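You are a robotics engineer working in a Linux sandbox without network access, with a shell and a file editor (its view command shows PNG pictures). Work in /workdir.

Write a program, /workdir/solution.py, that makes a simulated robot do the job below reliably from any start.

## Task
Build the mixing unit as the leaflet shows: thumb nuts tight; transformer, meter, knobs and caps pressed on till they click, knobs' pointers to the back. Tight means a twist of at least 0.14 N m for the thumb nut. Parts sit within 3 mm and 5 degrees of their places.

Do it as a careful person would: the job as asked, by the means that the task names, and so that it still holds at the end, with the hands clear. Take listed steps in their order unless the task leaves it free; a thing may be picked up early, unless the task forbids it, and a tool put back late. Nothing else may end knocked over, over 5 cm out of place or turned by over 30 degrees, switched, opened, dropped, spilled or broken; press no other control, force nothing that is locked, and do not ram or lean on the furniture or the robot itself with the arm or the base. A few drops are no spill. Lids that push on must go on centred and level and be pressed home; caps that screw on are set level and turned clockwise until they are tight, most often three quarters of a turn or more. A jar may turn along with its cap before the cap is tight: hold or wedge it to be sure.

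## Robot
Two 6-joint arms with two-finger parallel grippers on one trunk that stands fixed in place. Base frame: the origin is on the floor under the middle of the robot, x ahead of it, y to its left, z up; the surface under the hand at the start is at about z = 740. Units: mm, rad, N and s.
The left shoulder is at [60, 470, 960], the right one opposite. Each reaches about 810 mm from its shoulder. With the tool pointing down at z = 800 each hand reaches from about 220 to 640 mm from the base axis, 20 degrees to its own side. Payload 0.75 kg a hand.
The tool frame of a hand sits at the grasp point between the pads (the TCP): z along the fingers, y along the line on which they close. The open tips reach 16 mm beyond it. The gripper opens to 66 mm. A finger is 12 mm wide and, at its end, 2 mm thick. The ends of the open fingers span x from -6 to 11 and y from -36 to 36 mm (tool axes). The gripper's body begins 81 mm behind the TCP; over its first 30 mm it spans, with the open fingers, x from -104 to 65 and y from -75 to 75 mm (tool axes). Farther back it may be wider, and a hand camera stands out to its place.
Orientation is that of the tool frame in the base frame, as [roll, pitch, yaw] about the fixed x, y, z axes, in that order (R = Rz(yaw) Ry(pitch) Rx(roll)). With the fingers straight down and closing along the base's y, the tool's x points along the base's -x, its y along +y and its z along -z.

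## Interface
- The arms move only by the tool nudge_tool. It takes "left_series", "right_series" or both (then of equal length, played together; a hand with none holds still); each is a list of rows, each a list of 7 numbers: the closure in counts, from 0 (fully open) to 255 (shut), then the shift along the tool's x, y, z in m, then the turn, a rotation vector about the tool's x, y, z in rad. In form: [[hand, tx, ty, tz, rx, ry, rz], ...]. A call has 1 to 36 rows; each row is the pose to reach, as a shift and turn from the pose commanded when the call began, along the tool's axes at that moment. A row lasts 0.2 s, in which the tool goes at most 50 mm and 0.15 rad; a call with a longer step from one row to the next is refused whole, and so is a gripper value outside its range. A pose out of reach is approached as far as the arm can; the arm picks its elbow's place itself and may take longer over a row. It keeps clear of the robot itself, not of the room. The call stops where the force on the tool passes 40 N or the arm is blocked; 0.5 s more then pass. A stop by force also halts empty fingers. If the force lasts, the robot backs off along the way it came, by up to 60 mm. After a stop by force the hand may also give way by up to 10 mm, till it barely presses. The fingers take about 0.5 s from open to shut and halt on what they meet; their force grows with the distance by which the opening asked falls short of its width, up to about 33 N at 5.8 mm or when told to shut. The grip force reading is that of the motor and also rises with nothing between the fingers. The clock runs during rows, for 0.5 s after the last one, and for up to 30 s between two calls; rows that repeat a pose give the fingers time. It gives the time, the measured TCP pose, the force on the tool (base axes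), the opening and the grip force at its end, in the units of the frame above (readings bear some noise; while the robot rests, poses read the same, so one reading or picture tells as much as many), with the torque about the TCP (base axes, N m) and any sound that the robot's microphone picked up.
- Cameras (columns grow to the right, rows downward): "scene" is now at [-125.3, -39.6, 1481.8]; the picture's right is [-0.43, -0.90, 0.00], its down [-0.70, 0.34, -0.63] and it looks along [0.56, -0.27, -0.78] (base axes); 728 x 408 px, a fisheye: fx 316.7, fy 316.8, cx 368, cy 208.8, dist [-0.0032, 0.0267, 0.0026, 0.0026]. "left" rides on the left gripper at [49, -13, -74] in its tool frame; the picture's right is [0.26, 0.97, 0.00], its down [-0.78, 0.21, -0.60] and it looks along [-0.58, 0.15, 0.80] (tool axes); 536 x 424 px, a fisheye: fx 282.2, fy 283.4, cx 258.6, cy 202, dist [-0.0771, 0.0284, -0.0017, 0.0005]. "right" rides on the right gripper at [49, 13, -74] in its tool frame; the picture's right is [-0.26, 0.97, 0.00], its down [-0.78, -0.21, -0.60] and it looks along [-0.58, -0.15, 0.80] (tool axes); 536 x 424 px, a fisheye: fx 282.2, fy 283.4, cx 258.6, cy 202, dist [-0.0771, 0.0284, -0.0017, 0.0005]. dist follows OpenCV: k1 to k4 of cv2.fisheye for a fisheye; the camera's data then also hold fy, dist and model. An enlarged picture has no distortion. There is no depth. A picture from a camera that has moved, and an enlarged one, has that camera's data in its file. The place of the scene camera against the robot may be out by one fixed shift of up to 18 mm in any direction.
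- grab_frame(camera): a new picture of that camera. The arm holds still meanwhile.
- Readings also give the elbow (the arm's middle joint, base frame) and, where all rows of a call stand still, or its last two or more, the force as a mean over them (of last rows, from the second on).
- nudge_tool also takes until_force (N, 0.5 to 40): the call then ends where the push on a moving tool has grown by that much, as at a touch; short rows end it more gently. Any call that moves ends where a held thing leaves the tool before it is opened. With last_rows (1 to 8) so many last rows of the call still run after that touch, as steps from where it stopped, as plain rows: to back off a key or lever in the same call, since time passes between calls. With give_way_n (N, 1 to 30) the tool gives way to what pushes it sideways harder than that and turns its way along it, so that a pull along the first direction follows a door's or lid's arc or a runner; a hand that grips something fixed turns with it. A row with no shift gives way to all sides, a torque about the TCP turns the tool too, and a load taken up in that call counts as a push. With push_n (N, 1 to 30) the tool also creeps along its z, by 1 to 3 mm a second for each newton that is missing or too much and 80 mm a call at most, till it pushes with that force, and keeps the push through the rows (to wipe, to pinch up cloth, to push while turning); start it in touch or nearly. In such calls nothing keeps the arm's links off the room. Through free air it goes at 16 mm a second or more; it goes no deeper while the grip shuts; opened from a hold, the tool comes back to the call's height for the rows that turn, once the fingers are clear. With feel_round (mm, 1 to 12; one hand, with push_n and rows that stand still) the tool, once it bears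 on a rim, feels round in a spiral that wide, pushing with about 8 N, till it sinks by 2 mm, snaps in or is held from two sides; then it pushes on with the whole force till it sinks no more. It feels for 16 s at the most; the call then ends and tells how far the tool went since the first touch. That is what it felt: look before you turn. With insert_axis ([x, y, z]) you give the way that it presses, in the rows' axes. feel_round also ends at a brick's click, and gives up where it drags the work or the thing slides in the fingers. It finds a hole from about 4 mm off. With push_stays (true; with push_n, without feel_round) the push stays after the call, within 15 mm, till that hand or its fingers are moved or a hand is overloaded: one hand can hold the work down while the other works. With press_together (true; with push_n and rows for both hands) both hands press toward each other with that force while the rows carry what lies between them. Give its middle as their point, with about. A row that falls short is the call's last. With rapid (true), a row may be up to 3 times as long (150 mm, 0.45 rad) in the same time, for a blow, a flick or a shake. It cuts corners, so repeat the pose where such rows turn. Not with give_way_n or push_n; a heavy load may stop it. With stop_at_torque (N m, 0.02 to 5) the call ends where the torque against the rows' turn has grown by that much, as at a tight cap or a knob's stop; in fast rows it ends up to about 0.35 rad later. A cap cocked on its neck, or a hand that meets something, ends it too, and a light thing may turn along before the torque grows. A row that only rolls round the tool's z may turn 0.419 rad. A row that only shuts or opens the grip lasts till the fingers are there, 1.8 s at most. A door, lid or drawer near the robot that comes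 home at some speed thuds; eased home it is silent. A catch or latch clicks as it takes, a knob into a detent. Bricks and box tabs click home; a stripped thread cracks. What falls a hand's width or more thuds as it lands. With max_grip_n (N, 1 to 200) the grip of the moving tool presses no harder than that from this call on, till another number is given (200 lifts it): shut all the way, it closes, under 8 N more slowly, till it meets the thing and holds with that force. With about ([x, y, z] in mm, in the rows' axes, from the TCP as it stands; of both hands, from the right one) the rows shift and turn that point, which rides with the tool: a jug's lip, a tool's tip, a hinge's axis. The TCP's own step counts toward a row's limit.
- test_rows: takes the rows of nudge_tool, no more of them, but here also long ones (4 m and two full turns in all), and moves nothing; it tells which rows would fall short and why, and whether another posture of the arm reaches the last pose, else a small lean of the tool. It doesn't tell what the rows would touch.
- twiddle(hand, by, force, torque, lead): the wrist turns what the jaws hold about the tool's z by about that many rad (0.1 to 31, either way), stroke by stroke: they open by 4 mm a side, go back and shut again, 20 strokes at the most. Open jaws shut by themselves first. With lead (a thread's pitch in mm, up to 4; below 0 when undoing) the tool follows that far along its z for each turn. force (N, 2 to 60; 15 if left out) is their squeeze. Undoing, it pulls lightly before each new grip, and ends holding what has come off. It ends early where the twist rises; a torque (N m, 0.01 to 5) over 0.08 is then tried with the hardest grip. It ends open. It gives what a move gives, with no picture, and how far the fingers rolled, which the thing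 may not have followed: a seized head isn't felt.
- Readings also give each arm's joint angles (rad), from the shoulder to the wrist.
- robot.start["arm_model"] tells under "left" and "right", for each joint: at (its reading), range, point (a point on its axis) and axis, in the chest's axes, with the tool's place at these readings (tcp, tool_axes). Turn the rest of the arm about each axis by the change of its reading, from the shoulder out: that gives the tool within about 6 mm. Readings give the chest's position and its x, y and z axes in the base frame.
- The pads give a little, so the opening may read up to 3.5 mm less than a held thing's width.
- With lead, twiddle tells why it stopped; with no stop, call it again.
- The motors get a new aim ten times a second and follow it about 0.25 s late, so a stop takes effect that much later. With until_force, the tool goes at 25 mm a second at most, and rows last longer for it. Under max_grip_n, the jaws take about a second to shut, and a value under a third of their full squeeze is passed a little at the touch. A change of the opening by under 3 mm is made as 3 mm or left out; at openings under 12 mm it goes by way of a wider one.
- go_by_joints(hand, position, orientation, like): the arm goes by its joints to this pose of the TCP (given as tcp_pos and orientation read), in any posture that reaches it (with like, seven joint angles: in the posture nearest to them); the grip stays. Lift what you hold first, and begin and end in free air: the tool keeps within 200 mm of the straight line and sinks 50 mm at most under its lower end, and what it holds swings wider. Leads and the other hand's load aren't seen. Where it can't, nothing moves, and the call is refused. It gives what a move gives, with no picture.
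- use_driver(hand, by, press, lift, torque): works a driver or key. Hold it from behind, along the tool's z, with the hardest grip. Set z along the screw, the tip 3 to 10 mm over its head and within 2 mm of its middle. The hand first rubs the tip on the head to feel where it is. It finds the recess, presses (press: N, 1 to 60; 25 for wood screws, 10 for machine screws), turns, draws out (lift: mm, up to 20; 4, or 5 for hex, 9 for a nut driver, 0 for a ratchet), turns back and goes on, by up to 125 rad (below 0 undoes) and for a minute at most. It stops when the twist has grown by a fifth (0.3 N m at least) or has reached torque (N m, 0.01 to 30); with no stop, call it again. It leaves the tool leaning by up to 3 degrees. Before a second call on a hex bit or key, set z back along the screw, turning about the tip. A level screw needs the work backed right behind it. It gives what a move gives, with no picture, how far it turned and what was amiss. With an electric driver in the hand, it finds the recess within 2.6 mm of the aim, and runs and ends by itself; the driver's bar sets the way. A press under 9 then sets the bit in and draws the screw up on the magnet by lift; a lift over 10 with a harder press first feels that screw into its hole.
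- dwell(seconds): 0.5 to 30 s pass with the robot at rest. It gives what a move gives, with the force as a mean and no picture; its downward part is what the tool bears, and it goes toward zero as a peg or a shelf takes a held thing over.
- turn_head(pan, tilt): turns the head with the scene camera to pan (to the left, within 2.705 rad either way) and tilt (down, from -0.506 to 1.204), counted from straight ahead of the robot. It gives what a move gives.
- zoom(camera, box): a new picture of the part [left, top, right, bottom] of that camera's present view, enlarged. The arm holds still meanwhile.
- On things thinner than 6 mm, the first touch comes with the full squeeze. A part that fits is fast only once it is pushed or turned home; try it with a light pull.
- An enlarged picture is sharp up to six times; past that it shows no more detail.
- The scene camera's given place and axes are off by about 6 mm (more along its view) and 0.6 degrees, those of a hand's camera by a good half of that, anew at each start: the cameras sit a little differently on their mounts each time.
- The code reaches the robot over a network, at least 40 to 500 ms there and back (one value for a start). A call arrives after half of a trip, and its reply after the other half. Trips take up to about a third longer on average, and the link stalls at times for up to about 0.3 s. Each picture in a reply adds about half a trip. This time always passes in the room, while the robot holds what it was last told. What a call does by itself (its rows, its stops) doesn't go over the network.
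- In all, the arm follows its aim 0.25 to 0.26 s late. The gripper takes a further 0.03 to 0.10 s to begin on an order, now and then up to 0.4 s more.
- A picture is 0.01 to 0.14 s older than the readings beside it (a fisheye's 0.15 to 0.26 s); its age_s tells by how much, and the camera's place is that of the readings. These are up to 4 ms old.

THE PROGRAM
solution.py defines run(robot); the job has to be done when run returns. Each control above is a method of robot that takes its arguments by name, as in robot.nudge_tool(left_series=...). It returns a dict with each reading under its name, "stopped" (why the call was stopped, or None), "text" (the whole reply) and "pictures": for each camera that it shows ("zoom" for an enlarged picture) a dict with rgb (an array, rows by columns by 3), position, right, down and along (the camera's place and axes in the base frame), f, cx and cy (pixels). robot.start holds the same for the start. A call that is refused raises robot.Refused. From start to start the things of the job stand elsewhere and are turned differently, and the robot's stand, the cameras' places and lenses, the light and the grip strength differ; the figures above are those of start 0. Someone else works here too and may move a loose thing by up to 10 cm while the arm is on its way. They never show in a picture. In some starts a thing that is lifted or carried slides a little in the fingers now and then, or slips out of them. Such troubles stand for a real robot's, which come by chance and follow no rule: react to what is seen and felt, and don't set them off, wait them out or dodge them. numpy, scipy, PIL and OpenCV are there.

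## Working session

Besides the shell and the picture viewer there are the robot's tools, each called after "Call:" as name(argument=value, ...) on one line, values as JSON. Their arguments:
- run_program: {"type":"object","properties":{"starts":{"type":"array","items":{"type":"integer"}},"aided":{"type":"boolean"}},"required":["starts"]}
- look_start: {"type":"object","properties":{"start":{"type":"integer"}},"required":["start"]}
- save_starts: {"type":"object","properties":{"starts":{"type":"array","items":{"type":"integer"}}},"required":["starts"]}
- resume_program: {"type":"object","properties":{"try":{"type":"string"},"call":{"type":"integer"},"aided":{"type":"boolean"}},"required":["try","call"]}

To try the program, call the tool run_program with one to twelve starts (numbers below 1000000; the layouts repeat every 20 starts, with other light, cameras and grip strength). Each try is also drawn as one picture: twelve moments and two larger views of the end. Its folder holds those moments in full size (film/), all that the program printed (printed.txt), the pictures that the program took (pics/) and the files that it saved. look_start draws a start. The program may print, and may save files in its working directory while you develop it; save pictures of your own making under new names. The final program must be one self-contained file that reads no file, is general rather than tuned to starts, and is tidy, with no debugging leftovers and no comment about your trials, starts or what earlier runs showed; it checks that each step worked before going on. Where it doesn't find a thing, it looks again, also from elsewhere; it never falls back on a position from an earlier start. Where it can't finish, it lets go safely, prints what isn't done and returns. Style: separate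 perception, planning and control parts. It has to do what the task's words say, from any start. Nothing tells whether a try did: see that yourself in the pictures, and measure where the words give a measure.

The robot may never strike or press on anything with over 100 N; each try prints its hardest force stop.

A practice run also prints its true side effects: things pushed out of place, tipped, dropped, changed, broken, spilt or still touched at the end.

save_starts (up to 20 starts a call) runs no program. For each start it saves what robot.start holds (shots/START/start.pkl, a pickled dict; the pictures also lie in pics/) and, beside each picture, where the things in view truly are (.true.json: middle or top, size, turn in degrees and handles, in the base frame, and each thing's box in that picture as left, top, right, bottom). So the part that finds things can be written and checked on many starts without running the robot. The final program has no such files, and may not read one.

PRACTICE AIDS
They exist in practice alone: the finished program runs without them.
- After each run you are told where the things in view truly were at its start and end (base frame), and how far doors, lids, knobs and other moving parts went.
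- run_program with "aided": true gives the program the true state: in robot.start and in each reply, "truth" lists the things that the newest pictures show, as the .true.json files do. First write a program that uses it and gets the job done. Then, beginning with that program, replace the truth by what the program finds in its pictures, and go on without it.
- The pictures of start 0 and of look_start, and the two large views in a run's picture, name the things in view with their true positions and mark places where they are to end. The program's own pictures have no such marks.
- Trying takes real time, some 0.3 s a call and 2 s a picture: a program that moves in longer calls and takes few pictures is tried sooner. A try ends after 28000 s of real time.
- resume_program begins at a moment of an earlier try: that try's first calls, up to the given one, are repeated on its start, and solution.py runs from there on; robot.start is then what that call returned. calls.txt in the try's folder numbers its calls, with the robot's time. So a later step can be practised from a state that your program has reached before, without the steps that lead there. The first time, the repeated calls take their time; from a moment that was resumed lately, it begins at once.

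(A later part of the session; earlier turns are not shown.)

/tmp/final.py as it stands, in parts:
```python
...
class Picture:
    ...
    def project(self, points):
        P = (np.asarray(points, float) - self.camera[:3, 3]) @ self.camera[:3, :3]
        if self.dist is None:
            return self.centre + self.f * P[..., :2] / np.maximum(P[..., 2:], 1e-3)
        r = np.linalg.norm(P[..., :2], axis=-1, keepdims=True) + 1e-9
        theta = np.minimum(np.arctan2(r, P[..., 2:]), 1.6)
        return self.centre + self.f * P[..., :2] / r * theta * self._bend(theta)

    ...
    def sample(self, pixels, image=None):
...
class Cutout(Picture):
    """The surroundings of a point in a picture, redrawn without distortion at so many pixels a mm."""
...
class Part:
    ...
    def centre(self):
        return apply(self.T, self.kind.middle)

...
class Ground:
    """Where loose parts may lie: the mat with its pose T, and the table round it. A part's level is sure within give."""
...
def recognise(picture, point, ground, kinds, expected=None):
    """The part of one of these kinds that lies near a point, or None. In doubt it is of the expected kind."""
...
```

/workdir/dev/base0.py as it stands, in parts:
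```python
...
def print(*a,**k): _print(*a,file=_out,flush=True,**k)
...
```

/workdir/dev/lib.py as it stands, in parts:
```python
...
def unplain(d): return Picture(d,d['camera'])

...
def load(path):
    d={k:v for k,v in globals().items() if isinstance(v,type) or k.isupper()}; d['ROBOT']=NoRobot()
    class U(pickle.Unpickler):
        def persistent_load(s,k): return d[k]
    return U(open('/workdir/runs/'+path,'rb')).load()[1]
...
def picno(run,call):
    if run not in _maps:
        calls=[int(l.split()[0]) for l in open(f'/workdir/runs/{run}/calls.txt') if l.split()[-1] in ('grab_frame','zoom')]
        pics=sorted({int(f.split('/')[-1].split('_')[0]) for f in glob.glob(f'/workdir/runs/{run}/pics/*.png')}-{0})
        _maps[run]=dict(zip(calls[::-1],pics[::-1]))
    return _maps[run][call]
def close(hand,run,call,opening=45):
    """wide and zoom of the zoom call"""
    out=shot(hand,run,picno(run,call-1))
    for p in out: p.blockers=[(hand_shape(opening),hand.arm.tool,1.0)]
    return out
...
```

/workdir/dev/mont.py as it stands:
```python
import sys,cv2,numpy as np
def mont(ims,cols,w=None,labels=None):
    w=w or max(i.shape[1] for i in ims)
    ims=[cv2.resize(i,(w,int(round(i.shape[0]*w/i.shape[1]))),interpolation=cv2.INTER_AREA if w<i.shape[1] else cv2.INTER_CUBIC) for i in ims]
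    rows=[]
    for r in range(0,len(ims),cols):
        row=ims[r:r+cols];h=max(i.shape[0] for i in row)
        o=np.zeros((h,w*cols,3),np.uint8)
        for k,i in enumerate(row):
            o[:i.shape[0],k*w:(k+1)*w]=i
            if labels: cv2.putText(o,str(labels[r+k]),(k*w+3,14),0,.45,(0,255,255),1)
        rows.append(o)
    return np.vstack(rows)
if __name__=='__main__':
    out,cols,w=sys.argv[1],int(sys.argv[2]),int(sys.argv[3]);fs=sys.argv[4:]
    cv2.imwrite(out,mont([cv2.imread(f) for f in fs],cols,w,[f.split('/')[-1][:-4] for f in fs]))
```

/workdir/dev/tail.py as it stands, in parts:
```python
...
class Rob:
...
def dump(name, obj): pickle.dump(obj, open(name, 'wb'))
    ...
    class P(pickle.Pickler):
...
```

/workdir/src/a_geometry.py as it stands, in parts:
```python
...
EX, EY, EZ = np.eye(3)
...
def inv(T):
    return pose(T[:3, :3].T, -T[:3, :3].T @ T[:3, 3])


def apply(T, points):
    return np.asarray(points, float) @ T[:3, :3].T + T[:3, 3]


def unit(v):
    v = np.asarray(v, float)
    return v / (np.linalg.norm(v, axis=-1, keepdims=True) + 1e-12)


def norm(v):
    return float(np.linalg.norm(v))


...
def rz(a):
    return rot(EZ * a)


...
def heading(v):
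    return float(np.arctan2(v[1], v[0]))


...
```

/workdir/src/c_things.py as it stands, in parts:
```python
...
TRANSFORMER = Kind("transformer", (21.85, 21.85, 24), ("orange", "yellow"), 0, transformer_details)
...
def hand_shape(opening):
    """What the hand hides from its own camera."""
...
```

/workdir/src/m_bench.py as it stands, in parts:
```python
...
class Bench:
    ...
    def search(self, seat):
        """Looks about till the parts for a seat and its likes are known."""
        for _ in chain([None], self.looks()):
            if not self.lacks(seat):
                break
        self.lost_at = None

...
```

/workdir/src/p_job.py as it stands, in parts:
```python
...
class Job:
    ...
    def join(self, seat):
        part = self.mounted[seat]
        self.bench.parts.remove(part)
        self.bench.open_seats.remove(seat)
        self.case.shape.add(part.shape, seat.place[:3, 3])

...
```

```bash
cd /workdir; grep -a -v "settle\|withheld\|parts \[" runs/056_start304/out.txt | awk '/STEP 4/,/STEP 5/' | cut -c1-190
```

```text
[271 1056s] STEP 4 transformer
[271 1056s] case needs 0 [-1. -0. -0.]
[277 1063s]     view left ('transformer', 0.83, 61, array([264.3, 163.1, 751.3]), 96, 10, 99)
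[282 1070s]     view left ('transformer', 0.97, 73, array([265., 163., 751.]), 90, 0, 99)
[286 1076s]     view left ('transformer', 0.82, 57, array([264.6, 163.4, 751.3]), 96, 1, 99)
[290 1088s]     view left ('thumb nut', 0.63, 30, array([272.4, 184.9, 751.5]), 120, 19, 99)
[290 1090s] relay transformer left 3.16 [32, 50] [339.65  18.93 750.36] 0.9702957262759965
[295 1096s]     track 0.76 [  0.38   0.85  -1.01  -0.28 -61.5  -57.66]
[298 1097s]     at grip [ -0.03  -0.18   0.26 -12.84   9.23   5.44]
[300 1098s]    >> nudge_tool stopped in row 7 (left hand): the held thing left the tool; the commanded pose is now the measured one
[300 1098s] TROUBLE the hand was stopped on its way
[309 1105s]    refound case 0.82 [ 0.43 -0.28 -0.03  0.05  0.04  1.41]
[309 1105s]    refound panel 0.98 [ 0.    0.   -0.01  0.09 -0.04 -0.  ]
[309 1112s] case needs 0 [-1. -0. -0.]
[314 1118s]     view left ('transformer', 0.85, 63, array([268.3, 183.2, 751.8]), 96, 5, 99)
[319 1126s]     view left ('transformer', 0.75, 65, array([268.9, 182.8, 751.2]), 91, 9, 99)
[323 1132s]     view left ('transformer', 0.81, 59, array([268.8, 183.3, 751.8]), 97, 3, 99)
[327 1144s]     view left ('yellow fader cap', 0.52, 29, array([283.5, 140. , 754.7]), 109, 6, 97)
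[327 1146s] relay transformer left 2.9 [35, 42] [358.41  29.27 750.36] 0.9702957262759965
[332 1152s]     track 0.71 [  0.67   0.26   0.36  -6.49 -28.58  -8.65]
[334 1153s]     at grip [-0.74  0.03  0.7  -0.35  5.37 -0.76]
[338 1157s]     regrip 0.61 0.62 [ 0.08 -0.06 -0.11]
[338 1157s]     hold 0.61 [-0.03 -0.24 -0.91 -3.24 -5.56  4.52] 20.3 30.1
[342 1162s]     put [-1.71  1.06 -0.02  3.83  7.13 -0.47]
[349 1167s]     view left ('transformer', 0.81, 64, array([356.6,  29. , 760.3]), 1, 16, 99)
[349 1169s] fit transformer 0.49 0
[357 1175s]     track 0.77 [  -0.25   -0.41   -0.21  -17.73   -0.13 -154.01]
[361 1177s]     at grip [-1.35 -1.02 -0.3  -2.58  4.82  2.92]
[366 1182s]     regrip 0.8 0.81 [-0.04 -0.03  0.09]
[366 1182s]     hold 0.8 [-0.53 -0.17  0.75  9.68  5.21 -0.1 ] 20.6 30.0
[372 1190s]     regrip 0.74 0.74 [ 0. -0.  0.]
[372 1190s]     hold 0.74 [ 0.13 -0.07 -0.08  9.25 -1.13 -0.15] 20.6 30.4
[372 1190s]     sight case [0.85] 734 [-1.25  0.33  0.04 -1.4   4.65  2.96]
[372 1190s]     seat 0.84 556 [0.1  0.23 0.03] [0.02 0.02 0.09]
[379 1196s]    dip (0, 0) sunk 1.96 [-0.25 -1.61  4.84 -3.98  3.87  6.16] [1.7, 1.3, -0.1]
[380 1198s]    sunk [-0.12 -1.95  0.16 -5.72  2.72  6.03]
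[381 1201s]    press 8 [ 0.1  -0.2  -0.04 -0.43 -1.54  1.98] [-0.7, -0.3, -2.6] 0
[382 1204s]    press 15 [ 0.3  -0.3  -1.44  0.39 -1.02  1.92] [0.7, -0.1, -0.2] 0
[383 1207s]    press 22 [ 0.1  -0.19 -0.24 -2.62  1.82  2.1 ] [0.5, -1.0, -0.2] 0
[384 1208s]    >> nudge_tool stopped in row 7 (right hand): the force on the tool passed its limit at 40 N (the readings are from after the stop); the commanded pose is now the measured one
[384 1208s]    press 29 [ 0.   -0.19 -2.83 -1.02 -0.74  1.92] [-1.0, -0.8, 3.9] 0
[386 1212s]     regrip 0.67 0.7 [ 0.64 -0.04 -0.48]
[386 1212s]     hold 0.67 [-0.7  -0.04 -1.72 -6.91 -3.77  0.03] 20.5 30.0
[390 1217s]     sight case [0.79] 1003 [ 0.39 -0.56 -0.06  5.21 -4.59 -1.33]
[391 1219s]    mounted transformer [0.74, 0.75, 0.39] [ -0.73  -0.59  -1.14 -15.76  22.82   0.05] [([504.0, -224.0, 774.0], [762.0, 786.0], 143.0, 180)]
[397 1224s]    press 8 [-1.2  -0.79  0.08 -2.38  2.09 -0.01] [-2.2, -0.6, -1.1] 0
[398 1227s]    press 15 [-0.99 -0.88  0.08 -1.6   4.79  1.  ] [-1.6, -0.4, -0.1] 0
[399 1230s]    press 22 [-0.2  -0.49  0.67 -2.35  2.11  0.06] [-3.0, -2.3, -0.3] 0
[400 1232s]    press 29 [ 0.11 -0.38  0.47 -2.35  2.11  0.06] [-1.5, -1.4, -0.3] 0
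[401 1235s]    press 35 [-0.39 -0.79 -0.12 -0.62  3.05 -0.04] [-2.6, -0.8, 0.1] 0
[405 1238s]     sight case [0.79] 1042 [-0.22 -0.21 -0.01  4.74 -2.71  1.06]
[406 1239s]    mounted transformer [0.76, 0.76, 0.76] [ -0.55  -0.4   -0.79 -12.07  22.12   0.07] [([504.0, -224.0, 774.0], [762.0, 786.0], 143.0, 180)]
[406 1239s] CHECKPOINT s4 call 406
[406 1239s] STEP 5 panel
```

```bash
cd /workdir; cat > dev/r33.py <<'EOF'
exec(open('/workdir/dev/lib.py').read())
from PIL import Image
files=[]
def f(run,call): return f'/workdir/runs/{run}/pics/{picno(run,call):03d}_zoom.png'
for run,call in (('056_start304',349),('056_start304',357),('056_start304',391),('056_start303',314),('056_start303',351),('056_start304',277),('056_start304',282),('056_start304',286)):
    try: files.append(f(run,call))
    except Exception as e: print(run,call,e)
print(files)
os.system('python3 dev/mont.py /tmp/r94.png 4 480 '+' '.join(files))
EOF
python3 dev/r33.py; grep -a -v "settle\|withheld\|parts \[" runs/056_start303/out.txt | awk '/STEP 4/,/STEP 5/' | cut -c1-150 | grep -a "view\|relay\|mounted\|track\|hold"
```

```text
['/workdir/runs/056_start304/pics/388_zoom.png', '/workdir/runs/056_start304/pics/397_zoom.png', '/workdir/runs/056_start304/pics/432_zoom.png', '/workdir/runs/056_start303/pics/351_zoom.png', '/workdir/runs/056_start303/pics/390_zoom.png', '/workdir/runs/056_start304/pics/312_zoom.png', '/workdir/runs/056_start304/pics/317_zoom.png', '/workdir/runs/056_start304/pics/322_zoom.png']
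[286 521s]     view left ('transformer', 0.78, 62, array([348.4, 251.1, 750.7]), 88, 30, 99)
[286 533s] relay transformer left 3.02 [26, 50] [313.98  35.46 750.33] 0.970295726275996
[293 542s]     track 0.83 [ -1.07  -0.4   -0.29 -32.98   0.46 -20.69]
[301 553s]     hold 0.77 [ 0.29  0.12 -0.64  1.1  14.74 -2.47] 20.6 24.7
[314 573s]     view left ('transformer', 0.81, 72, array([313.2,  39.5, 760.6]), 1, 40, 99)
[322 587s]     track 0.83 [ -0.57  -0.96   0.02 -16.16  -2.93 -59.08]
[331 598s]     hold 0.83 [-2.    0.05  0.34  7.14 -0.74 -0.09] 20.6 24.7
[337 611s]     hold 0.84 [ 0.03 -0.    0.07 -1.64 -0.04  0.02] 20.6 25.0
[351 630s]    mounted transformer [0.86, 0.86, 0.86] [  0.43   0.06   0.9  -11.35  -8.8   -0.04] [([462.0, -174.0, 774.0], [762.0, 786.0], 92.0, 0)]
```

View /tmp/r94.png

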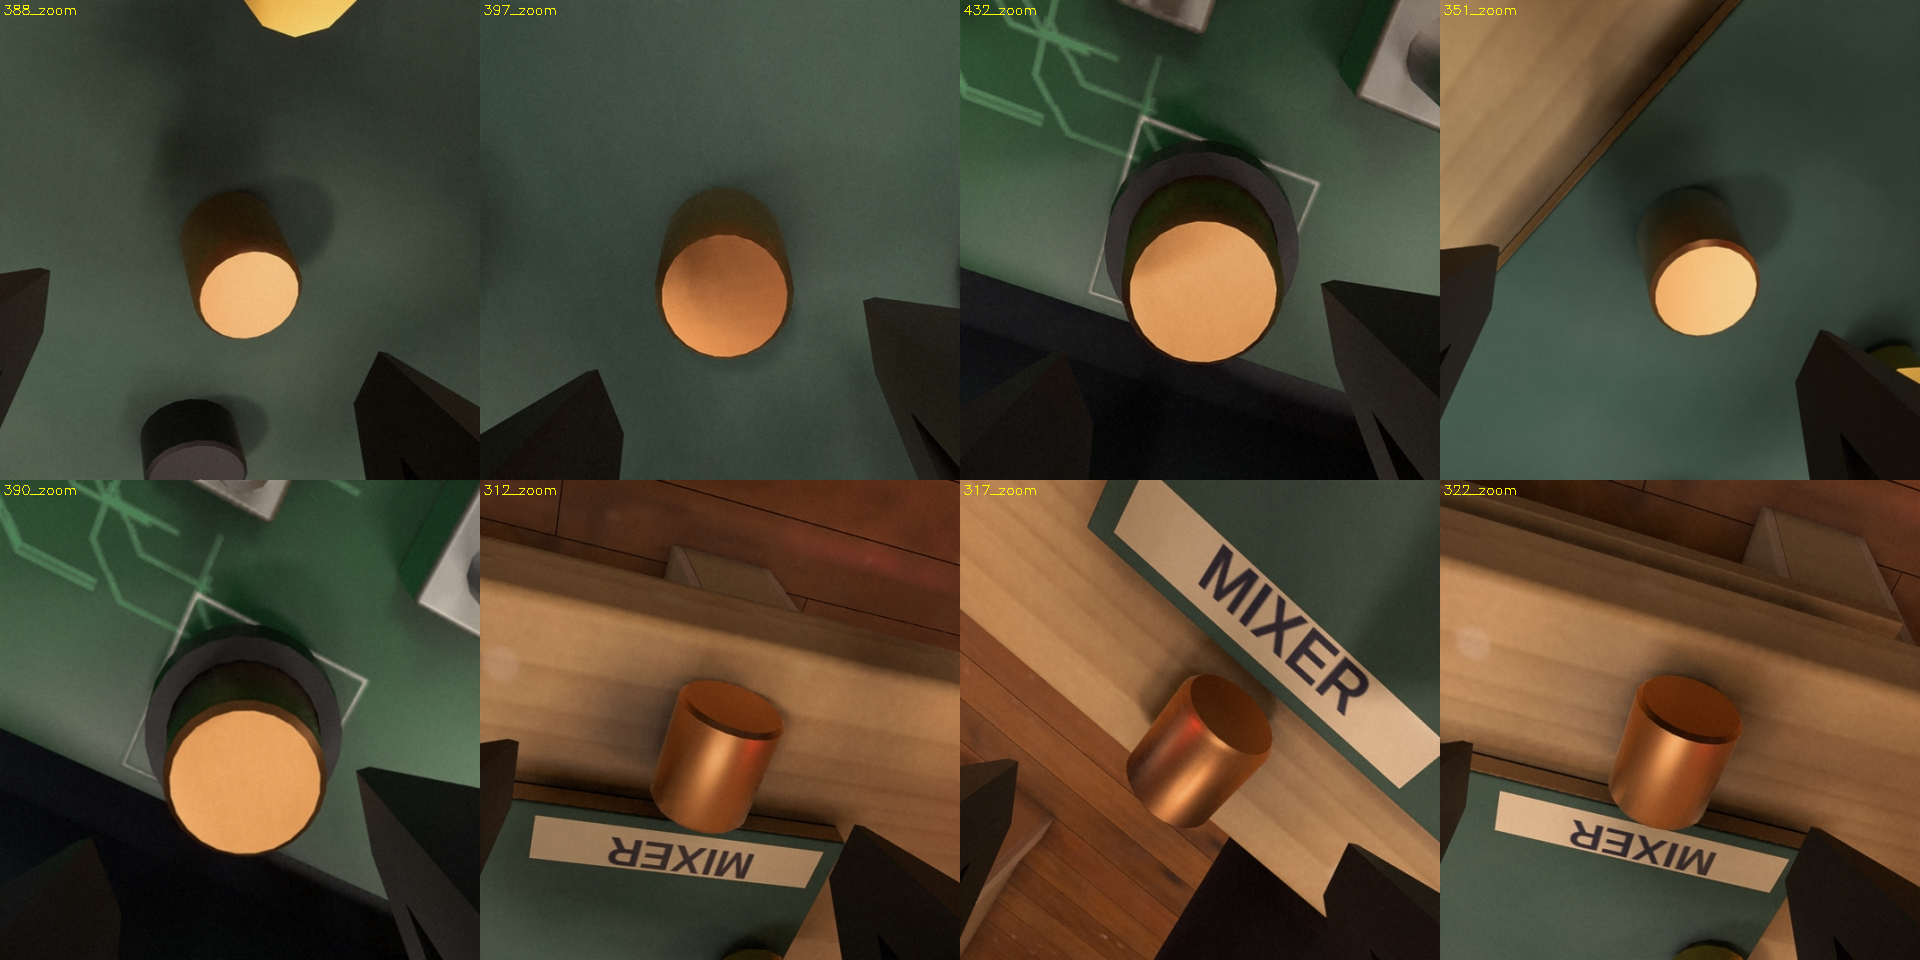

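```bash
cd /workdir; cat src/b_shape.py; sed -n 1,200p src/d_vision.py
```

```text
class Shape:
    """A rigid thing made of boxes, upright cylinders and convex blocks, with the edges that it shows."""

    def __init__(self, step):
        self.step = step
        self.rows = np.zeros((0, 11))
        self.boxes = np.zeros((0, 6))
        self.cylinders = np.zeros((0, 5))
        self.blocks = []
        self.marks = np.zeros((0, 3, 3))
        self.bounds = np.array([[np.inf] * 3, [-np.inf] * 3])

    def _enclose(self, x, y, z0, z1, dx, dy):
        self.bounds = np.array([np.minimum(self.bounds[0], (x - dx / 2, y - dy / 2, z0)),
                                np.maximum(self.bounds[1], (x + dx / 2, y + dy / 2, z1))])

    def _add(self, points, tangents, facing=(0, 0, 0), radius=0.0, weight=1.0):
        rows = np.zeros((len(points), 11))
        rows[:, :3], rows[:, 3:6], rows[:, 6:9], rows[:, 9], rows[:, 10] = points, tangents, facing, radius, weight
        self.rows = np.vstack([self.rows, rows])

    def line(self, a, b, **more):
        a, b = np.asarray(a, float), np.asarray(b, float)
        n = max(2, int(norm(b - a) / self.step + 0.537))
        self._add(a + (b - a) * ((np.arange(n) + 0.5) / n)[:, None], unit(b - a), **more)

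    def loop(self, corners, **more):
        for a, b in zip(corners, np.roll(corners, -1, 0)):
            self.line(a, b, **more)

    def rectangle(self, x, y, z, dx, dy, **more):
        self.loop([(x + i * dx / 2, y + j * dy / 2, z) for i, j in ((1, 1), (-1, 1), (-1, -1), (1, -1))], **more)

    def circle(self, x, y, z, diameter, **more):
        n = max(10, int(np.pi * diameter / self.step + 0.537))
        a = np.arange(n) * 2 * np.pi / n
        out = np.c_[np.cos(a), np.sin(a), 0 * a]
        self._add((x, y, z) + out * diameter / 2, np.cross(EZ, out), **more)

    def box(self, x, y, z0, z1, dx, dy, edges="tsb", **more):
        """edges: t for those of the top, s for the upright ones, b for those of the bottom."""
        self._enclose(x, y, z0, z1, dx, dy)
        self.boxes = np.vstack([self.boxes, [x, y, (z0 + z1) / 2, dx / 2, dy / 2, (z1 - z0) / 2]])
        for z in [z1] * ("t" in edges) + [z0] * ("b" in edges):
            self.rectangle(x, y, z, dx, dy, **more)
        for i, j in ((1, 1), (-1, 1), (-1, -1), (1, -1)) * ("s" in edges):
            self.line((x + i * dx / 2, y + j * dy / 2, z0), (x + i * dx / 2, y + j * dy / 2, z1), **more)

    def cylinder(self, x, y, z0, z1, diameter, edges="tsb", **more):
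        self._enclose(x, y, z0, z1, diameter, diameter)
        self.cylinders = np.vstack([self.cylinders, [x, y, z0, z1, diameter / 2]])
        for z in [z1] * ("t" in edges) + [z0] * ("b" in edges):
            self.circle(x, y, z, diameter, **more)
        for side in (1, -1) * ("s" in edges):
            self.line((x, y, z0), (x, y, z1), radius=side * diameter / 2, **more)

    def mark(self, light, dark, facing):
        """Pairs of spots on a face, of which the first are the lighter."""
        self.marks = np.vstack([self.marks, np.stack(np.broadcast_arrays(light, dark, facing), 1)])

    def block(self, corners):
        self.blocks.append(ConvexHull(corners).equations)

    def add(self, other, at):
        """Takes in another shape that stands unturned at a place."""
        x, y, z = at
        self.rows = np.vstack([self.rows, other.rows + np.r_[at, np.zeros(8)]])
        self.boxes = np.vstack([self.boxes, other.boxes + (x, y, z, 0, 0, 0)])
        self.cylinders = np.vstack([self.cylinders, other.cylinders + (x, y, z, z, 0)])
        self.bounds = np.array([np.minimum(self.bounds[0], other.bounds[0] + at),
                                np.maximum(self.bounds[1], other.bounds[1] + at)])

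    def drop_covered_edges(self):
        eyes = np.array([(0, 0, 1), (1, 1, 1), (1, -1, 1), (-1, 1, 1), (-1, -1, 1)]) * 1e3
        self.rows = self.rows[~np.all([self.hides(self.edge_points(eye), eye) for eye in eyes], 0)]

    def hides(self, points, eye, margin=-0.2):
        """Which of the lines from the points to the eye pass through the shape, grown by the margin."""
        d = eye - points
        d = np.where(np.abs(d) < 1e-6, 1e-6, d)
        hidden = np.zeros(len(points), bool)
        if len(self.boxes):
            offset = (self.boxes[:, :3] - points[:, None]) / d[:, None]
            half = np.abs((self.boxes[:, 3:] + margin) / d[:, None])
            hidden |= (np.maximum((offset - half).max(2), 0) < np.minimum((offset + half).min(2), 1)).any(1)
        if len(self.cylinders):
            c = self.cylinders
            offset = c[:, :2] - points[:, None, :2]
            dd = (d[:, :2] ** 2).sum(1)[:, None]
            mid = (offset * d[:, None, :2]).sum(2) / dd
            half2 = mid ** 2 - ((offset ** 2).sum(2) - (c[:, 4] + margin) ** 2) / dd
            half = np.sqrt(np.maximum(half2, 0))
            za, zb = ((z - points[:, 2:]) / d[:, 2:] for z in (c[:, 2] - margin, c[:, 3] + margin))
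            enter = np.maximum(np.maximum(mid - half, np.minimum(za, zb)), 0)
            hidden |= (enter < np.minimum(np.minimum(mid + half, np.maximum(za, zb)), 1)).any(1)
        for faces in self.blocks:
            rate = d @ faces[:, :3].T
            t = (margin - points @ faces[:, :3].T - faces[:, 3]) / np.where(np.abs(rate) < 1e-9, 1e-9, rate)
            enter, leave = np.where(rate < 0, t, 0).max(1), np.where(rate >= 0, t, 1).min(1)
            hidden |= np.maximum(enter, 0) < np.minimum(leave, 1)
        return hidden

    def distance(self, points):
        """Distance of each point from the boxes and cylinders; it is negative inside them."""
        b, c = self.boxes, self.cylinders
        P = points[:, None]
        beyond_box = np.abs(P - b[:, :3]) - b[:, 3:]
        beyond_cylinder = np.dstack([np.linalg.norm(P[..., :2] - c[:, :2], axis=2) - c[:, 4],
                                     np.maximum(c[:, 2] - P[..., 2], P[..., 2] - c[:, 3])])
        return np.hstack([np.linalg.norm(np.maximum(d, 0), axis=2) + np.minimum(d.max(2), 0)
                          for d in (beyond_box, beyond_cylinder)]).min(1)

    def edge_points(self, eye):
        """All edge points, with the outlines of cylinders placed as seen from the eye."""
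        points, radius = self.rows[:, :3], self.rows[:, 9:10]
        to_eye = (eye - points) * (1, 1, 0)
        c = np.clip(np.abs(radius) / (np.linalg.norm(to_eye, axis=1, keepdims=True) + 1e-9), 0, 1)
        u = unit(to_eye)
        return points + np.abs(radius) * c * u + radius * np.sqrt(1 - c * c) * np.cross(EZ, u)


# =====================================================================================
# Perception: pictures, and fitting the edges of a known shape to them
# =====================================================================================


FISHEYE_FIELD = 1.0
DIRECTIONS = 12
CHANCE = 0.4


class Picture:
    """One picture, with its lens and the pose of its camera in the frame of the work in hand."""

    def __init__(self, data, camera):
        self.rgb = np.asarray(data["rgb"])
        self.size = np.array(self.rgb.shape[1::-1])
        self.f = np.array([data["f"], data.get("fy", data["f"])], float)
        self.centre = np.array([data["cx"], data["cy"]], float)
        self.dist = np.asarray(data["dist"], float) if data.get("model") == "fisheye" else None
        self.camera = camera
        self.blockers = []
        self.tone = cv2.GaussianBlur(self.rgb.astype(np.float32), (0, 0), 0.9)
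        self.even = np.sqrt(self.tone + 10) * 20
        slope = np.linalg.norm(self.even[::4, 2::4] - self.even[::4, :-2:4], axis=2) / 2
        self.grain = max(0.8, float(np.median(slope)))

    @cached_property
    def crests(self):
        """For each direction of an edge, how near each pixel is to the crest of one, 0 to 255."""
        offsets = np.dstack(np.meshgrid(*[np.arange(-4.0, 5)] * 2))
        strengths, windows, layers = [], [], []
        for normal in np.arange(DIRECTIONS) * np.pi / DIRECTIONS:
            across, along = np.moveaxis(offsets @ rz(normal)[:2, :2], 2, 0)
            kernel = across * np.exp(-across ** 2 / 1.0 - along ** 2 / 10)
            slope = cv2.filter2D(self.even, -1, kernel / (kernel * across).sum())
            strengths.append(np.sqrt(cv2.transform(slope * slope, np.ones((1, 3)))))
            windows.append(np.uint8((np.abs(along) < 0.6) & (np.abs(across) < 1.6)))
        strongest = reduce(np.maximum, strengths)
        for strength, window in zip(strengths, windows):
            crest = (strength > 0.92 * cv2.dilate(strength, window)) & (strength > 0.85 * strongest)
            sureness = crest * np.sqrt(np.clip((strength / self.grain - 1.5) / 10, 0, 1))
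            layers.append(np.uint8(255 * cv2.GaussianBlur(cv2.dilate(sureness, np.ones((3, 3))), (0, 0), 1.2) + 0.5))
        return np.array(layers)

    def _bend(self, theta):
        t2 = theta * theta
        k = self.dist
        return 1 + t2 * (k[0] + t2 * (k[1] + t2 * (k[2] + t2 * k[3])))

    def project(self, points):
        P = (np.asarray(points, float) - self.camera[:3, 3]) @ self.camera[:3, :3]
        if self.dist is None:
            return self.centre + self.f * P[..., :2] / np.maximum(P[..., 2:], 1e-3)
        r = np.linalg.norm(P[..., :2], axis=-1, keepdims=True) + 1e-9
        theta = np.minimum(np.arctan2(r, P[..., 2:]), 1.6)
        return self.centre + self.f * P[..., :2] / r * theta * self._bend(theta)

    def rays(self, pixels):
        a = (np.asarray(pixels, float) - self.centre) / self.f
        if self.dist is None:
            d = unit(np.concatenate([a, np.ones_like(a[..., :1])], -1))
        else:
            bent = np.linalg.norm(a, axis=-1, keepdims=True) + 1e-9
            theta = bent
            for _ in range(10):
                theta = bent / self._bend(theta)
            d = np.concatenate([a / bent * np.sin(theta), np.cos(theta)], -1)
        return d @ self.camera[:3, :3].T

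    def inside(self, pixels, margin=3):
        ok = ((pixels > margin) & (pixels < self.size - 1 - margin)).all(-1)
        if self.dist is not None:
            ok &= np.linalg.norm((pixels - self.centre) / self.f, axis=-1) < FISHEYE_FIELD
        return ok

    def sample(self, pixels, image=None):
        image = self.tone if image is None else image
        flat = np.asarray(pixels, np.float32).reshape(-1, 2)
        width = 1024
        padded = np.zeros((-(-len(flat) // width) * width, 2), np.float32)
        padded[:len(flat)] = flat
        if not len(flat):
            return np.zeros((*np.shape(pixels)[:-1], 3), np.float32)
        out = cv2.remap(image, padded.reshape(-1, width, 2), None, cv2.INTER_LINEAR,
                        borderMode=cv2.BORDER_REPLICATE)
        return out.reshape(-1, 3)[:len(flat)].reshape(*np.shape(pixels)[:-1], 3).astype(np.float32)

    def in_frame(self, T):
        """The same picture for work in the frame of a thing that is at T."""
        other = copy.copy(self)
        other.camera = inv(T) @ self.camera
        other.blockers = [(shape, inv(T) @ at, margin) for shape, at, margin in self.blockers]
        return other

    def sees(self, points):
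        """Which points are in the frame and not behind one of the picture's blockers."""
        ok = self.inside(self.project(points))
        for shape, T, margin in self.blockers:
            back = inv(T)
            ok[ok] = ~shape.hides(apply(back, points[ok]), apply(back, self.camera[:3, 3]), margin)
        return ok


class Cutout(Picture):
    """The surroundings of a point in a picture, redrawn without distortion at so many pixels a mm."""

    def __init__(self, source, point, width, scale):
        eye, axes = source.camera[:3, 3], source.camera[:3, :3]
        scale = min(scale, 1.6 * source.f[0] / norm(point - eye))
        n, f = int(width * scale), scale * norm(point - eye)
        camera = pose(turn_onto(axes[:, 2], point - eye) @ axes, eye)
        steps = (np.arange(2 * n) / 2 - 0.25 - n / 2) / f
        pixels = source.project(apply(camera, np.dstack([*np.meshgrid(steps, steps), np.ones((2 * n, 2 * n))])))
        fine = cv2.remap(source.rgb, pixels.astype(np.float32), None, cv2.INTER_LINEAR, borderMode=cv2.BORDER_REPLICATE)
        super().__init__(dict(rgb=cv2.resize(fine, (n, n), interpolation=cv2.INTER_AREA), f=f, cx=n / 2, cy=n / 2), camera)
        self.source, self.scale = source, scale

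    def sees(self, points):
        return self.inside(self.project(points)) & self.source.sees(points)


class Outline:
    """The edge points of a shape that one picture should show when the shape is at a pose."""

    def __init__(self, shape, T, picture, most=700):
        eye = apply(inv(T), picture.camera[:3, 3])
        points = shape.edge_points(eye)
        facing = shape.rows[:, 6:9]
        ok = ~facing.any(1) | ((unit(eye - points) * facing).sum(1) > 0.1)
        ok[ok] = picture.sees(apply(T, points[ok]))
        index = np.flatnonzero(ok)
        if len(index) > 2 * most:
            index = index[np.linspace(0, len(index) - 1, 2 * most).astype(int)]
        self.index = index[~shape.hides(points[index], eye)]
        self.points = points[self.index]
        self.weights = shape.rows[self.index, 10]
        self.picture = picture
        self.pixels = picture.project(apply(T, self.points))
        ahead = picture.project(apply(T, self.points + 0.1 * shape.rows[self.index, 3:6]))
        self.along = unit(ahead - self.pixels)
        self.lengths = shape.step * np.linalg.norm(np.cross(unit(self.points - eye), shape.rows[self.index, 3:6]), axis=1)
        self.normals = self.along[:, ::-1] * (1, -1)

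    def find_edges(self, reach, keep=3):
        """Looks across the outline for edges: their offsets in pixels and how sure each is, 0 to 1."""
        s = np.arange(-reach - 3, reach + 4, dtype=float)
        across = self.pixels[:, None] + s[:, None] * self.normals[:, None]
        profile = sum(self.picture.sample(across + k * self.along[:, None]) for k in (-2, 0, 2)) / 3
        slopes = (profile[:, 2:] - profile[:, :-2]) / 2
        slope = np.linalg.norm(slopes, axis=2) + 1e-6
        left, mid, right = slope[:, 1:-3], slope[:, 2:-2], slope[:, 3:-1]
        sharpness = np.clip(3.2 - 4 * np.minimum(slope[:, :-4], slope[:, 4:]) / mid, 0.15, 1)
        strength = np.linalg.norm(slopes[:, 2:-2] * 10 / np.sqrt(profile[:, 3:-3] + 10), axis=2)
        strength *= (mid > left) & (mid >= right) & (strength > 0.25 * strength.max(1, keepdims=True))
        offset = s[3:-3] + np.clip((left - right) / (2 * (left - 2 * mid + right) - 1e-6), -0.5, 0.5)
        best = np.argsort(-strength, 1)[:, :keep]
        self.offsets = np.take_along_axis(offset, best, 1)
        self.sureness = np.take_along_axis(sharpness * np.clip((strength / self.picture.grain - 1.5) / 3, 0, 1), best, 1)

    def misfit(self, T, scale):
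        """Distance from each point to the edge that suits it best, and its robust weight."""
        moved = ((self.picture.project(apply(T, self.points)) - self.pixels) * self.normals).sum(1)
        errors = self.offsets - moved[:, None]
        merit = self.sureness * np.maximum(0, 1 - (errors / scale) ** 2) ** 2
        pick = (np.arange(len(moved)), merit.argmax(1))
        return errors[pick], merit[pick]

    def jacobian(self, T, pivot):
        P = apply(T, self.points)
        here = self.picture.project(P)
        G = np.stack([((self.picture.project(P + 0.01 * e) - here) * self.normals).sum(1) * 100
                      for e in np.eye(3)], 1)
        return np.c_[G, np.cross(P - pivot, G)]

    def shift_scores(self, shifts):
        """How well the outline lies on edges of its own direction when slid about in the picture."""
        layer = np.round(np.arctan2(*self.normals.T[::-1]) / np.pi * DIRECTIONS).astype(int) % DIRECTIONS
        x, y = (np.clip(np.round(self.pixels[:, i] + shifts[:, i, None]).astype(int), 0, self.picture.size[i] - 1)
                for i in (0, 1))
        return (self.picture.crests[layer, y, x] / 255 - CHANCE) @ (self.weights * self.lengths)


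class Fit:
    """A fitted pose, the share of its outline that lies on edges, and its standard errors."""

    def __init__(self, T, score, count, covariance):
        self.T, self.score, self.count, self.covariance = T, score, count, covariance
        self.sigma = np.sqrt(np.diag(covariance))


def fit_edges(shape, T, pictures, sigma, reaches=(12, 7, 4, 3), pivot=None, prior=None, most=700):
    """Moves the shape till its edges lie on those of the pictures.

    sigma holds the standard errors of the prior pose: three shifts, then three turns about the pivot.
    """
    prior = T if prior is None else prior
    pivot = prior[:3, 3] if pivot is None else pivot
    anchor = apply(inv(prior), pivot)
    stiffness = np.diag(1 / np.asarray(sigma, float) ** 2)
    H = stiffness
```

```bash
cd /workdir; python3 - <<'EOF'
import cv2,numpy as np
from PIL import Image
L=[('056_start304',388),('056_start303',351),('056_start304',312),('056_start304',317),('056_start304',322),('056_start304',397)]
ims=[]
for r,n in L:
    im=cv2.imread(f'/workdir/runs/{r}/pics/{n:03d}_zoom.png');h,w=im.shape[:2]
    print(h,w)
    c=im[int(h*.36):int(h*.78),int(w*.29):int(w*.71)]
    c=(255*(c/255.)**0.6).astype(np.uint8)
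    ims.append(cv2.resize(c,(600,600),interpolation=cv2.INTER_CUBIC))
cv2.imwrite('/tmp/r95.png',np.vstack([np.hstack(ims[:3]),np.hstack(ims[3:])]))
EOF
```

```text
536 536
536 536
536 536
536 536
536 536
536 536
```

View /tmp/r95.png

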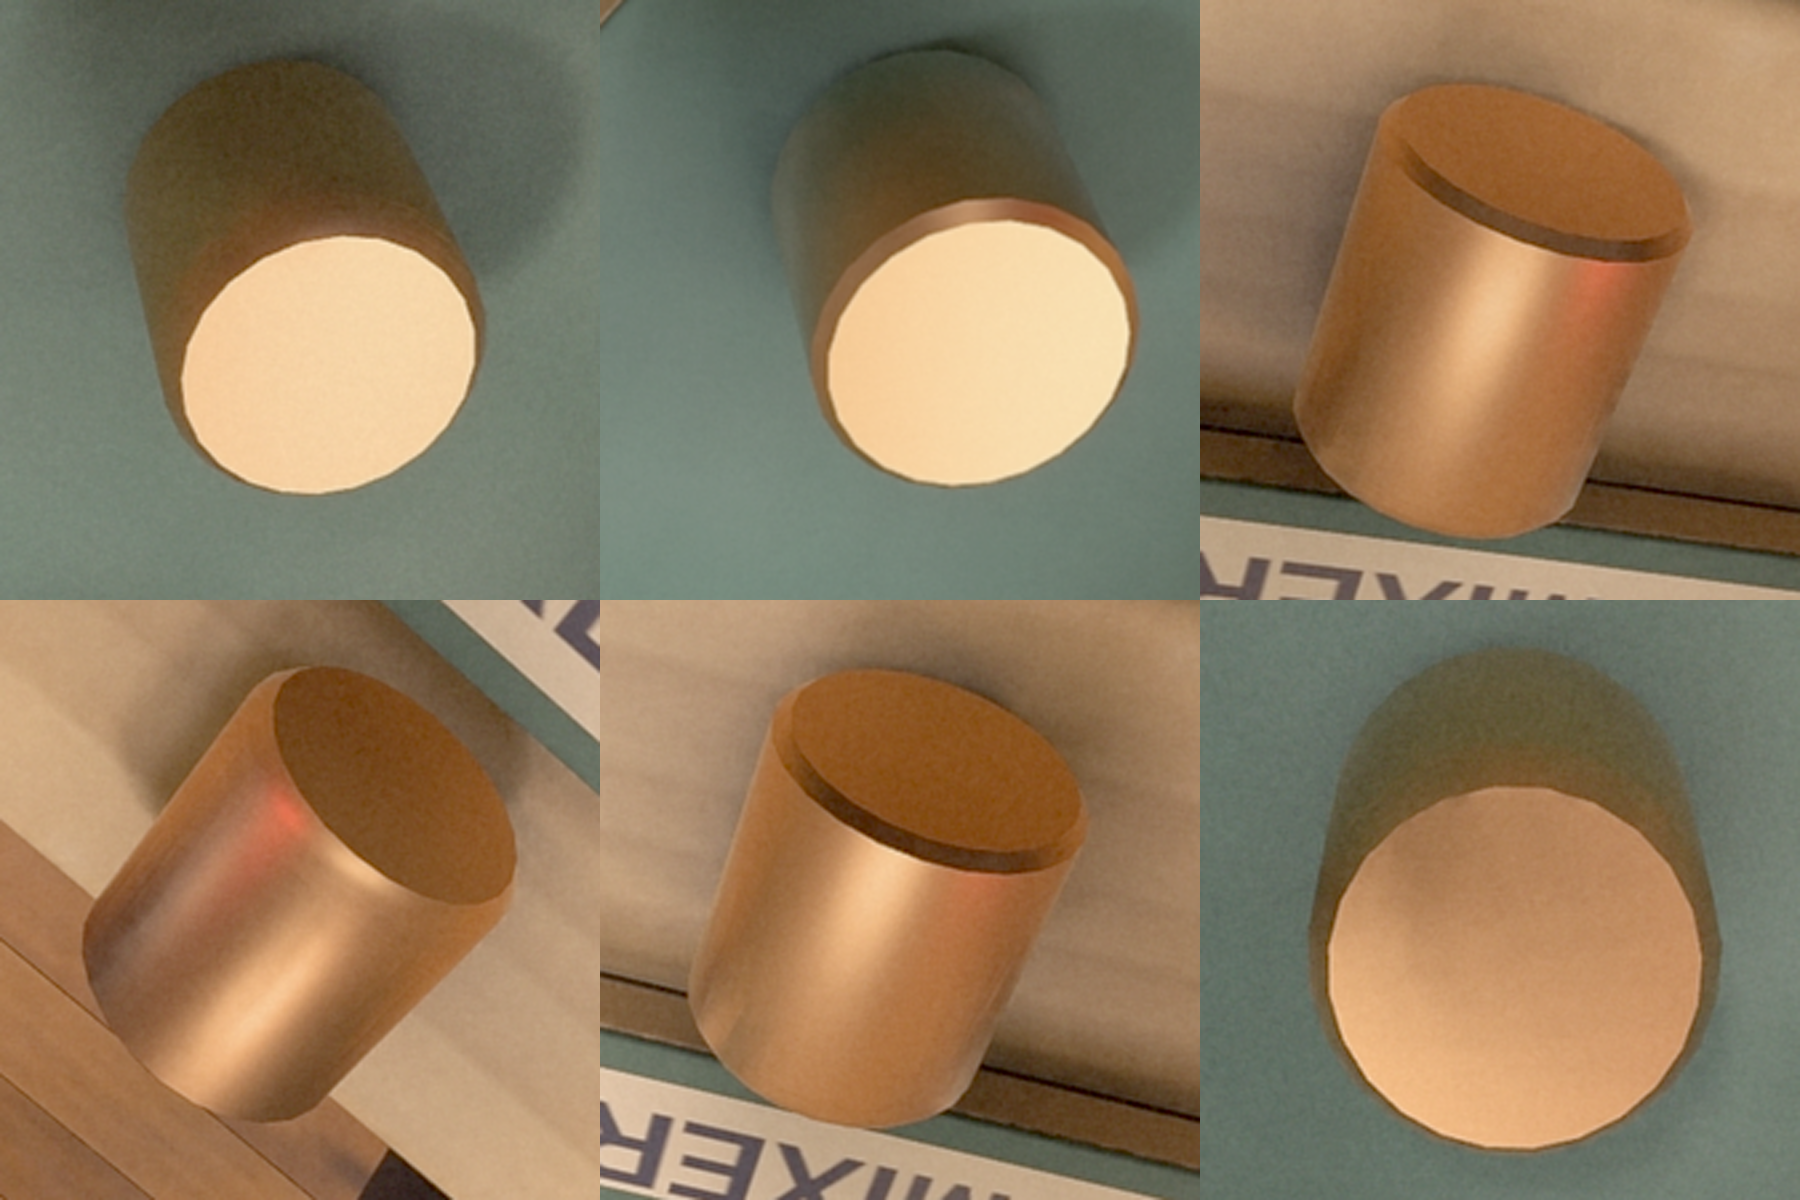

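```bash
cd /workdir; cat > dev/r34.py <<'EOF'
exec(open('/workdir/dev/lib.py').read())
import re
out=[]
for d in sorted(glob.glob('/workdir/runs/0[45]*_start*')):
    run=d.split('/')[-1]
    if not os.path.exists(d+'/s1.ck') or not os.path.exists(d+'/out.txt'): continue
    lines=open(d+'/out.txt',errors='replace').read().split('\n')
    views=[]
    for i,l in enumerate(lines):
        m=re.match(r"\[(\d+) \d+s\]\s+view (\w+) \('transformer', ([\d.]+), (\d+), array\(\[(.*?)\]\), (\d+), (\d+)",l)
        if m: views.append((int(m[1]),m[2],np.array([float(x) for x in m[5].split(',')]),int(m[6]),int(m[7])))
    mt=[re.search(r", (\d+)\)\]$",l) for l in lines if 'mounted transformer' in l]
    tilt=[int(m[1]) for m in mt if m]
    if not views: continue
    try: job=load(run+'/s1.ck')
    except Exception as e: print(run,'no load',e); continue
    for call,hand,c,t,em in views:
        try:
            h=getattr(job.bench,hand); w,z=close(h,run,call,50)
        except Exception as e: print(run,call,'fail',repr(e)[:60]); continue
        out.append(dict(run=run,call=call,c=c,tilt=t,em=em,final=tilt[-1] if tilt else None,mat=job.bench.mat,pic=dict(rgb=z.rgb,f=z.f[0],fy=z.f[1],cx=z.centre[0],cy=z.centre[1],camera=z.camera),tool=h.arm.tool))
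pickle.dump(out,open('/tmp/tviews.pkl','wb'))
print(len(out),sum(o['tilt']>30 for o in out),sum(o['final']==180 and o['tilt']<30 for o in out))
EOF
time python3 dev/r34.py | tail -20
```

```text
149 59 7
real	0m5.101s
user	0m4.229s
sys	0m0.259s
```

```bash
cd /workdir; cat > dev/r35.py <<'EOF'
exec(open('/workdir/dev/lib.py').read())
from multiprocessing import Pool
V=pickle.load(open('/tmp/tviews.pkl','rb'))
def work(o):
    p=unplain(o['pic']); p.blockers=[(hand_shape(50),o['tool'],1.0)]
    part=recognise(p,o['c'],Ground(o['mat']),[TRANSFORMER],TRANSFORMER)
    return None if part is None else (part.T,part.score,part.merit,part.end_margin)
with Pool(2) as P: R=P.map(work,V)
for o,r in zip(V,R): o['fit']=r
pickle.dump(V,open('/tmp/tviews2.pkl','wb'))
print(sum(r is None for r in R))
EOF
time python3 dev/r35.py
cat > dev/r36.py <<'EOF'
exec(open('/workdir/dev/lib.py').read())
V=[o for o in pickle.load(open('/tmp/tviews2.pkl','rb')) if o['fit']]
def crease(T,picture):
    eye=apply(inv(T),picture.camera[:3,3])
    up=np.sign(eye[2]-12)
    step=0.14
    s=np.arange(-32,33)*step
    out=np.array([rz(heading(eye)+a)@EX for a in np.linspace(-1,1,45)])
    pts=(out*10.4+EZ*(12+11.5*up))[:,None]+s[:,None]*unit(out-up*EZ)[:,None]
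    prof=picture.sample(picture.project(apply(T,pts)),picture.even).reshape(9,5,len(s),3).mean(1)
    slope=np.linalg.norm(prof[:,2:]-prof[:,:-2],axis=2)/2
    steps=slope[:,4:-4]-np.maximum(slope[:,:-8],slope[:,8:])
    steps=cv2.dilate(steps,np.ones((1,3)))
    pairs=np.minimum(steps[:,:-10],steps[:,10:]).max(1)
    return pairs/picture.grain, unit(eye-EZ*12)[2]
rows=[]
for o in V:
    p=unplain(o['pic']); T=o['fit'][0]
    c,sq=crease(T,p); o['cr']=c; o['sq']=sq; o['g']=p.grain
st=[o for o in V if abs(o['fit'][0][2,2])>.9]
for o in sorted(st,key=lambda o:np.median(o['cr']))[:16]: print(o['run'],o['call'],o['final'],round(o['fit'][3]),o['cr'],round(np.median(o['cr']),2),round(o['g'],2),round(o['sq'],2))
ly=sorted([o for o in V if abs(o['fit'][0][2,2])<=.9],key=lambda o:np.median(o['cr']))
ims=[]
for i,o in enumerate(ly):
    p=unplain(o['pic']); v=Cutout(p,apply(o['fit'][0],EZ*12),38,5)
    im=cv2.resize((255*(v.rgb[...,::-1]/255.)**.7).astype(np.uint8),(200,200))
    cv2.putText(im,f"{i} {np.median(o['cr']):.2f} {o['sq']:.2f} m{o['fit'][3]:.0f}",(2,14),0,.5,(0,255,255),1); ims.append(im)
while len(ims)%10: ims.append(0*ims[0])
cv2.imwrite('/tmp/r96.png',np.vstack([np.hstack(ims[i:i+10]) for i in range(0,len(ims),10)]))
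EOF
python3 dev/r36.py
```

```text
0
056_start3013 433 180 9 [ 0.   -0.17  0.91  0.58  0.    0.12  0.19  0.15  0.07] 0.12 0.8 0.84
056_start3006 477 0 24 [0.08 0.19 0.18 0.48 0.32 0.17 0.76 0.88 6.13] 0.32 1.27 0.9
056_start304 349 180 17 [2.31 0.41 0.83 0.59 0.17 0.3  0.45 0.25 0.36] 0.41 0.9 0.85
042_start201 352 180 14 [0.41 0.61 0.59 0.76 0.34 0.43 0.27 0.61 0.25] 0.43 1.19 0.85
056_start301 318 180 19 [1.09 0.19 0.97 0.45 0.44 0.58 1.32 0.13 0.17] 0.45 0.8 0.84
042_start204 286 180 18 [ 0.46  2.7   2.34  0.18  0.14  0.54  1.19  0.09 -0.07] 0.46 0.8 0.85
048_start274 284 0 55 [2.14 2.38 3.16 7.92 5.61 2.12 5.49 6.64 3.85] 3.85 1.3 0.87
056_start3006 427 0 49 [ 5.93  4.08 14.25  4.36  5.06  1.88 10.69 16.42 12.31] 5.93 1.15 0.84
045_start222 285 0 33 [ 1.07  4.42 10.89  6.69  4.95  8.02 11.88 13.85  4.31] 6.69 0.8 0.84
055_start222 318 0 33 [ 1.72  5.92  6.39  8.04  5.28  7.72 15.05 16.56  8.1 ] 7.72 0.8 0.85
045_start245 227 0 42 [19.28 14.71 19.96 10.89  8.    5.07  3.12  4.35  6.43] 8.0 1.26 0.83
043_start238 253 0 49 [14.48  4.05 25.56  8.16  6.66 11.08  9.55  7.54  7.76] 8.16 0.8 0.85
055_start245 269 0 50 [18.61 14.31 18.97 10.48  8.18  4.99  3.32  4.52  7.45] 8.18 1.24 0.84
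055_start237 272 0 50 [18.79 13.78  6.14  5.79  5.82  9.11 11.82  8.39  2.45] 8.39 0.95 0.87
042_start210 308 0 57 [ 8.53  5.64  8.65 11.03 15.62 16.26  9.99  7.96  4.47] 8.65 0.8 0.84
042_start214 284 0 49 [ 4.54  5.22  8.97 15.17 13.35  5.34 18.14 16.19  6.93] 8.97 0.8 0.83
real	0m9.330s
user	0m17.471s
sys	0m0.541s
```

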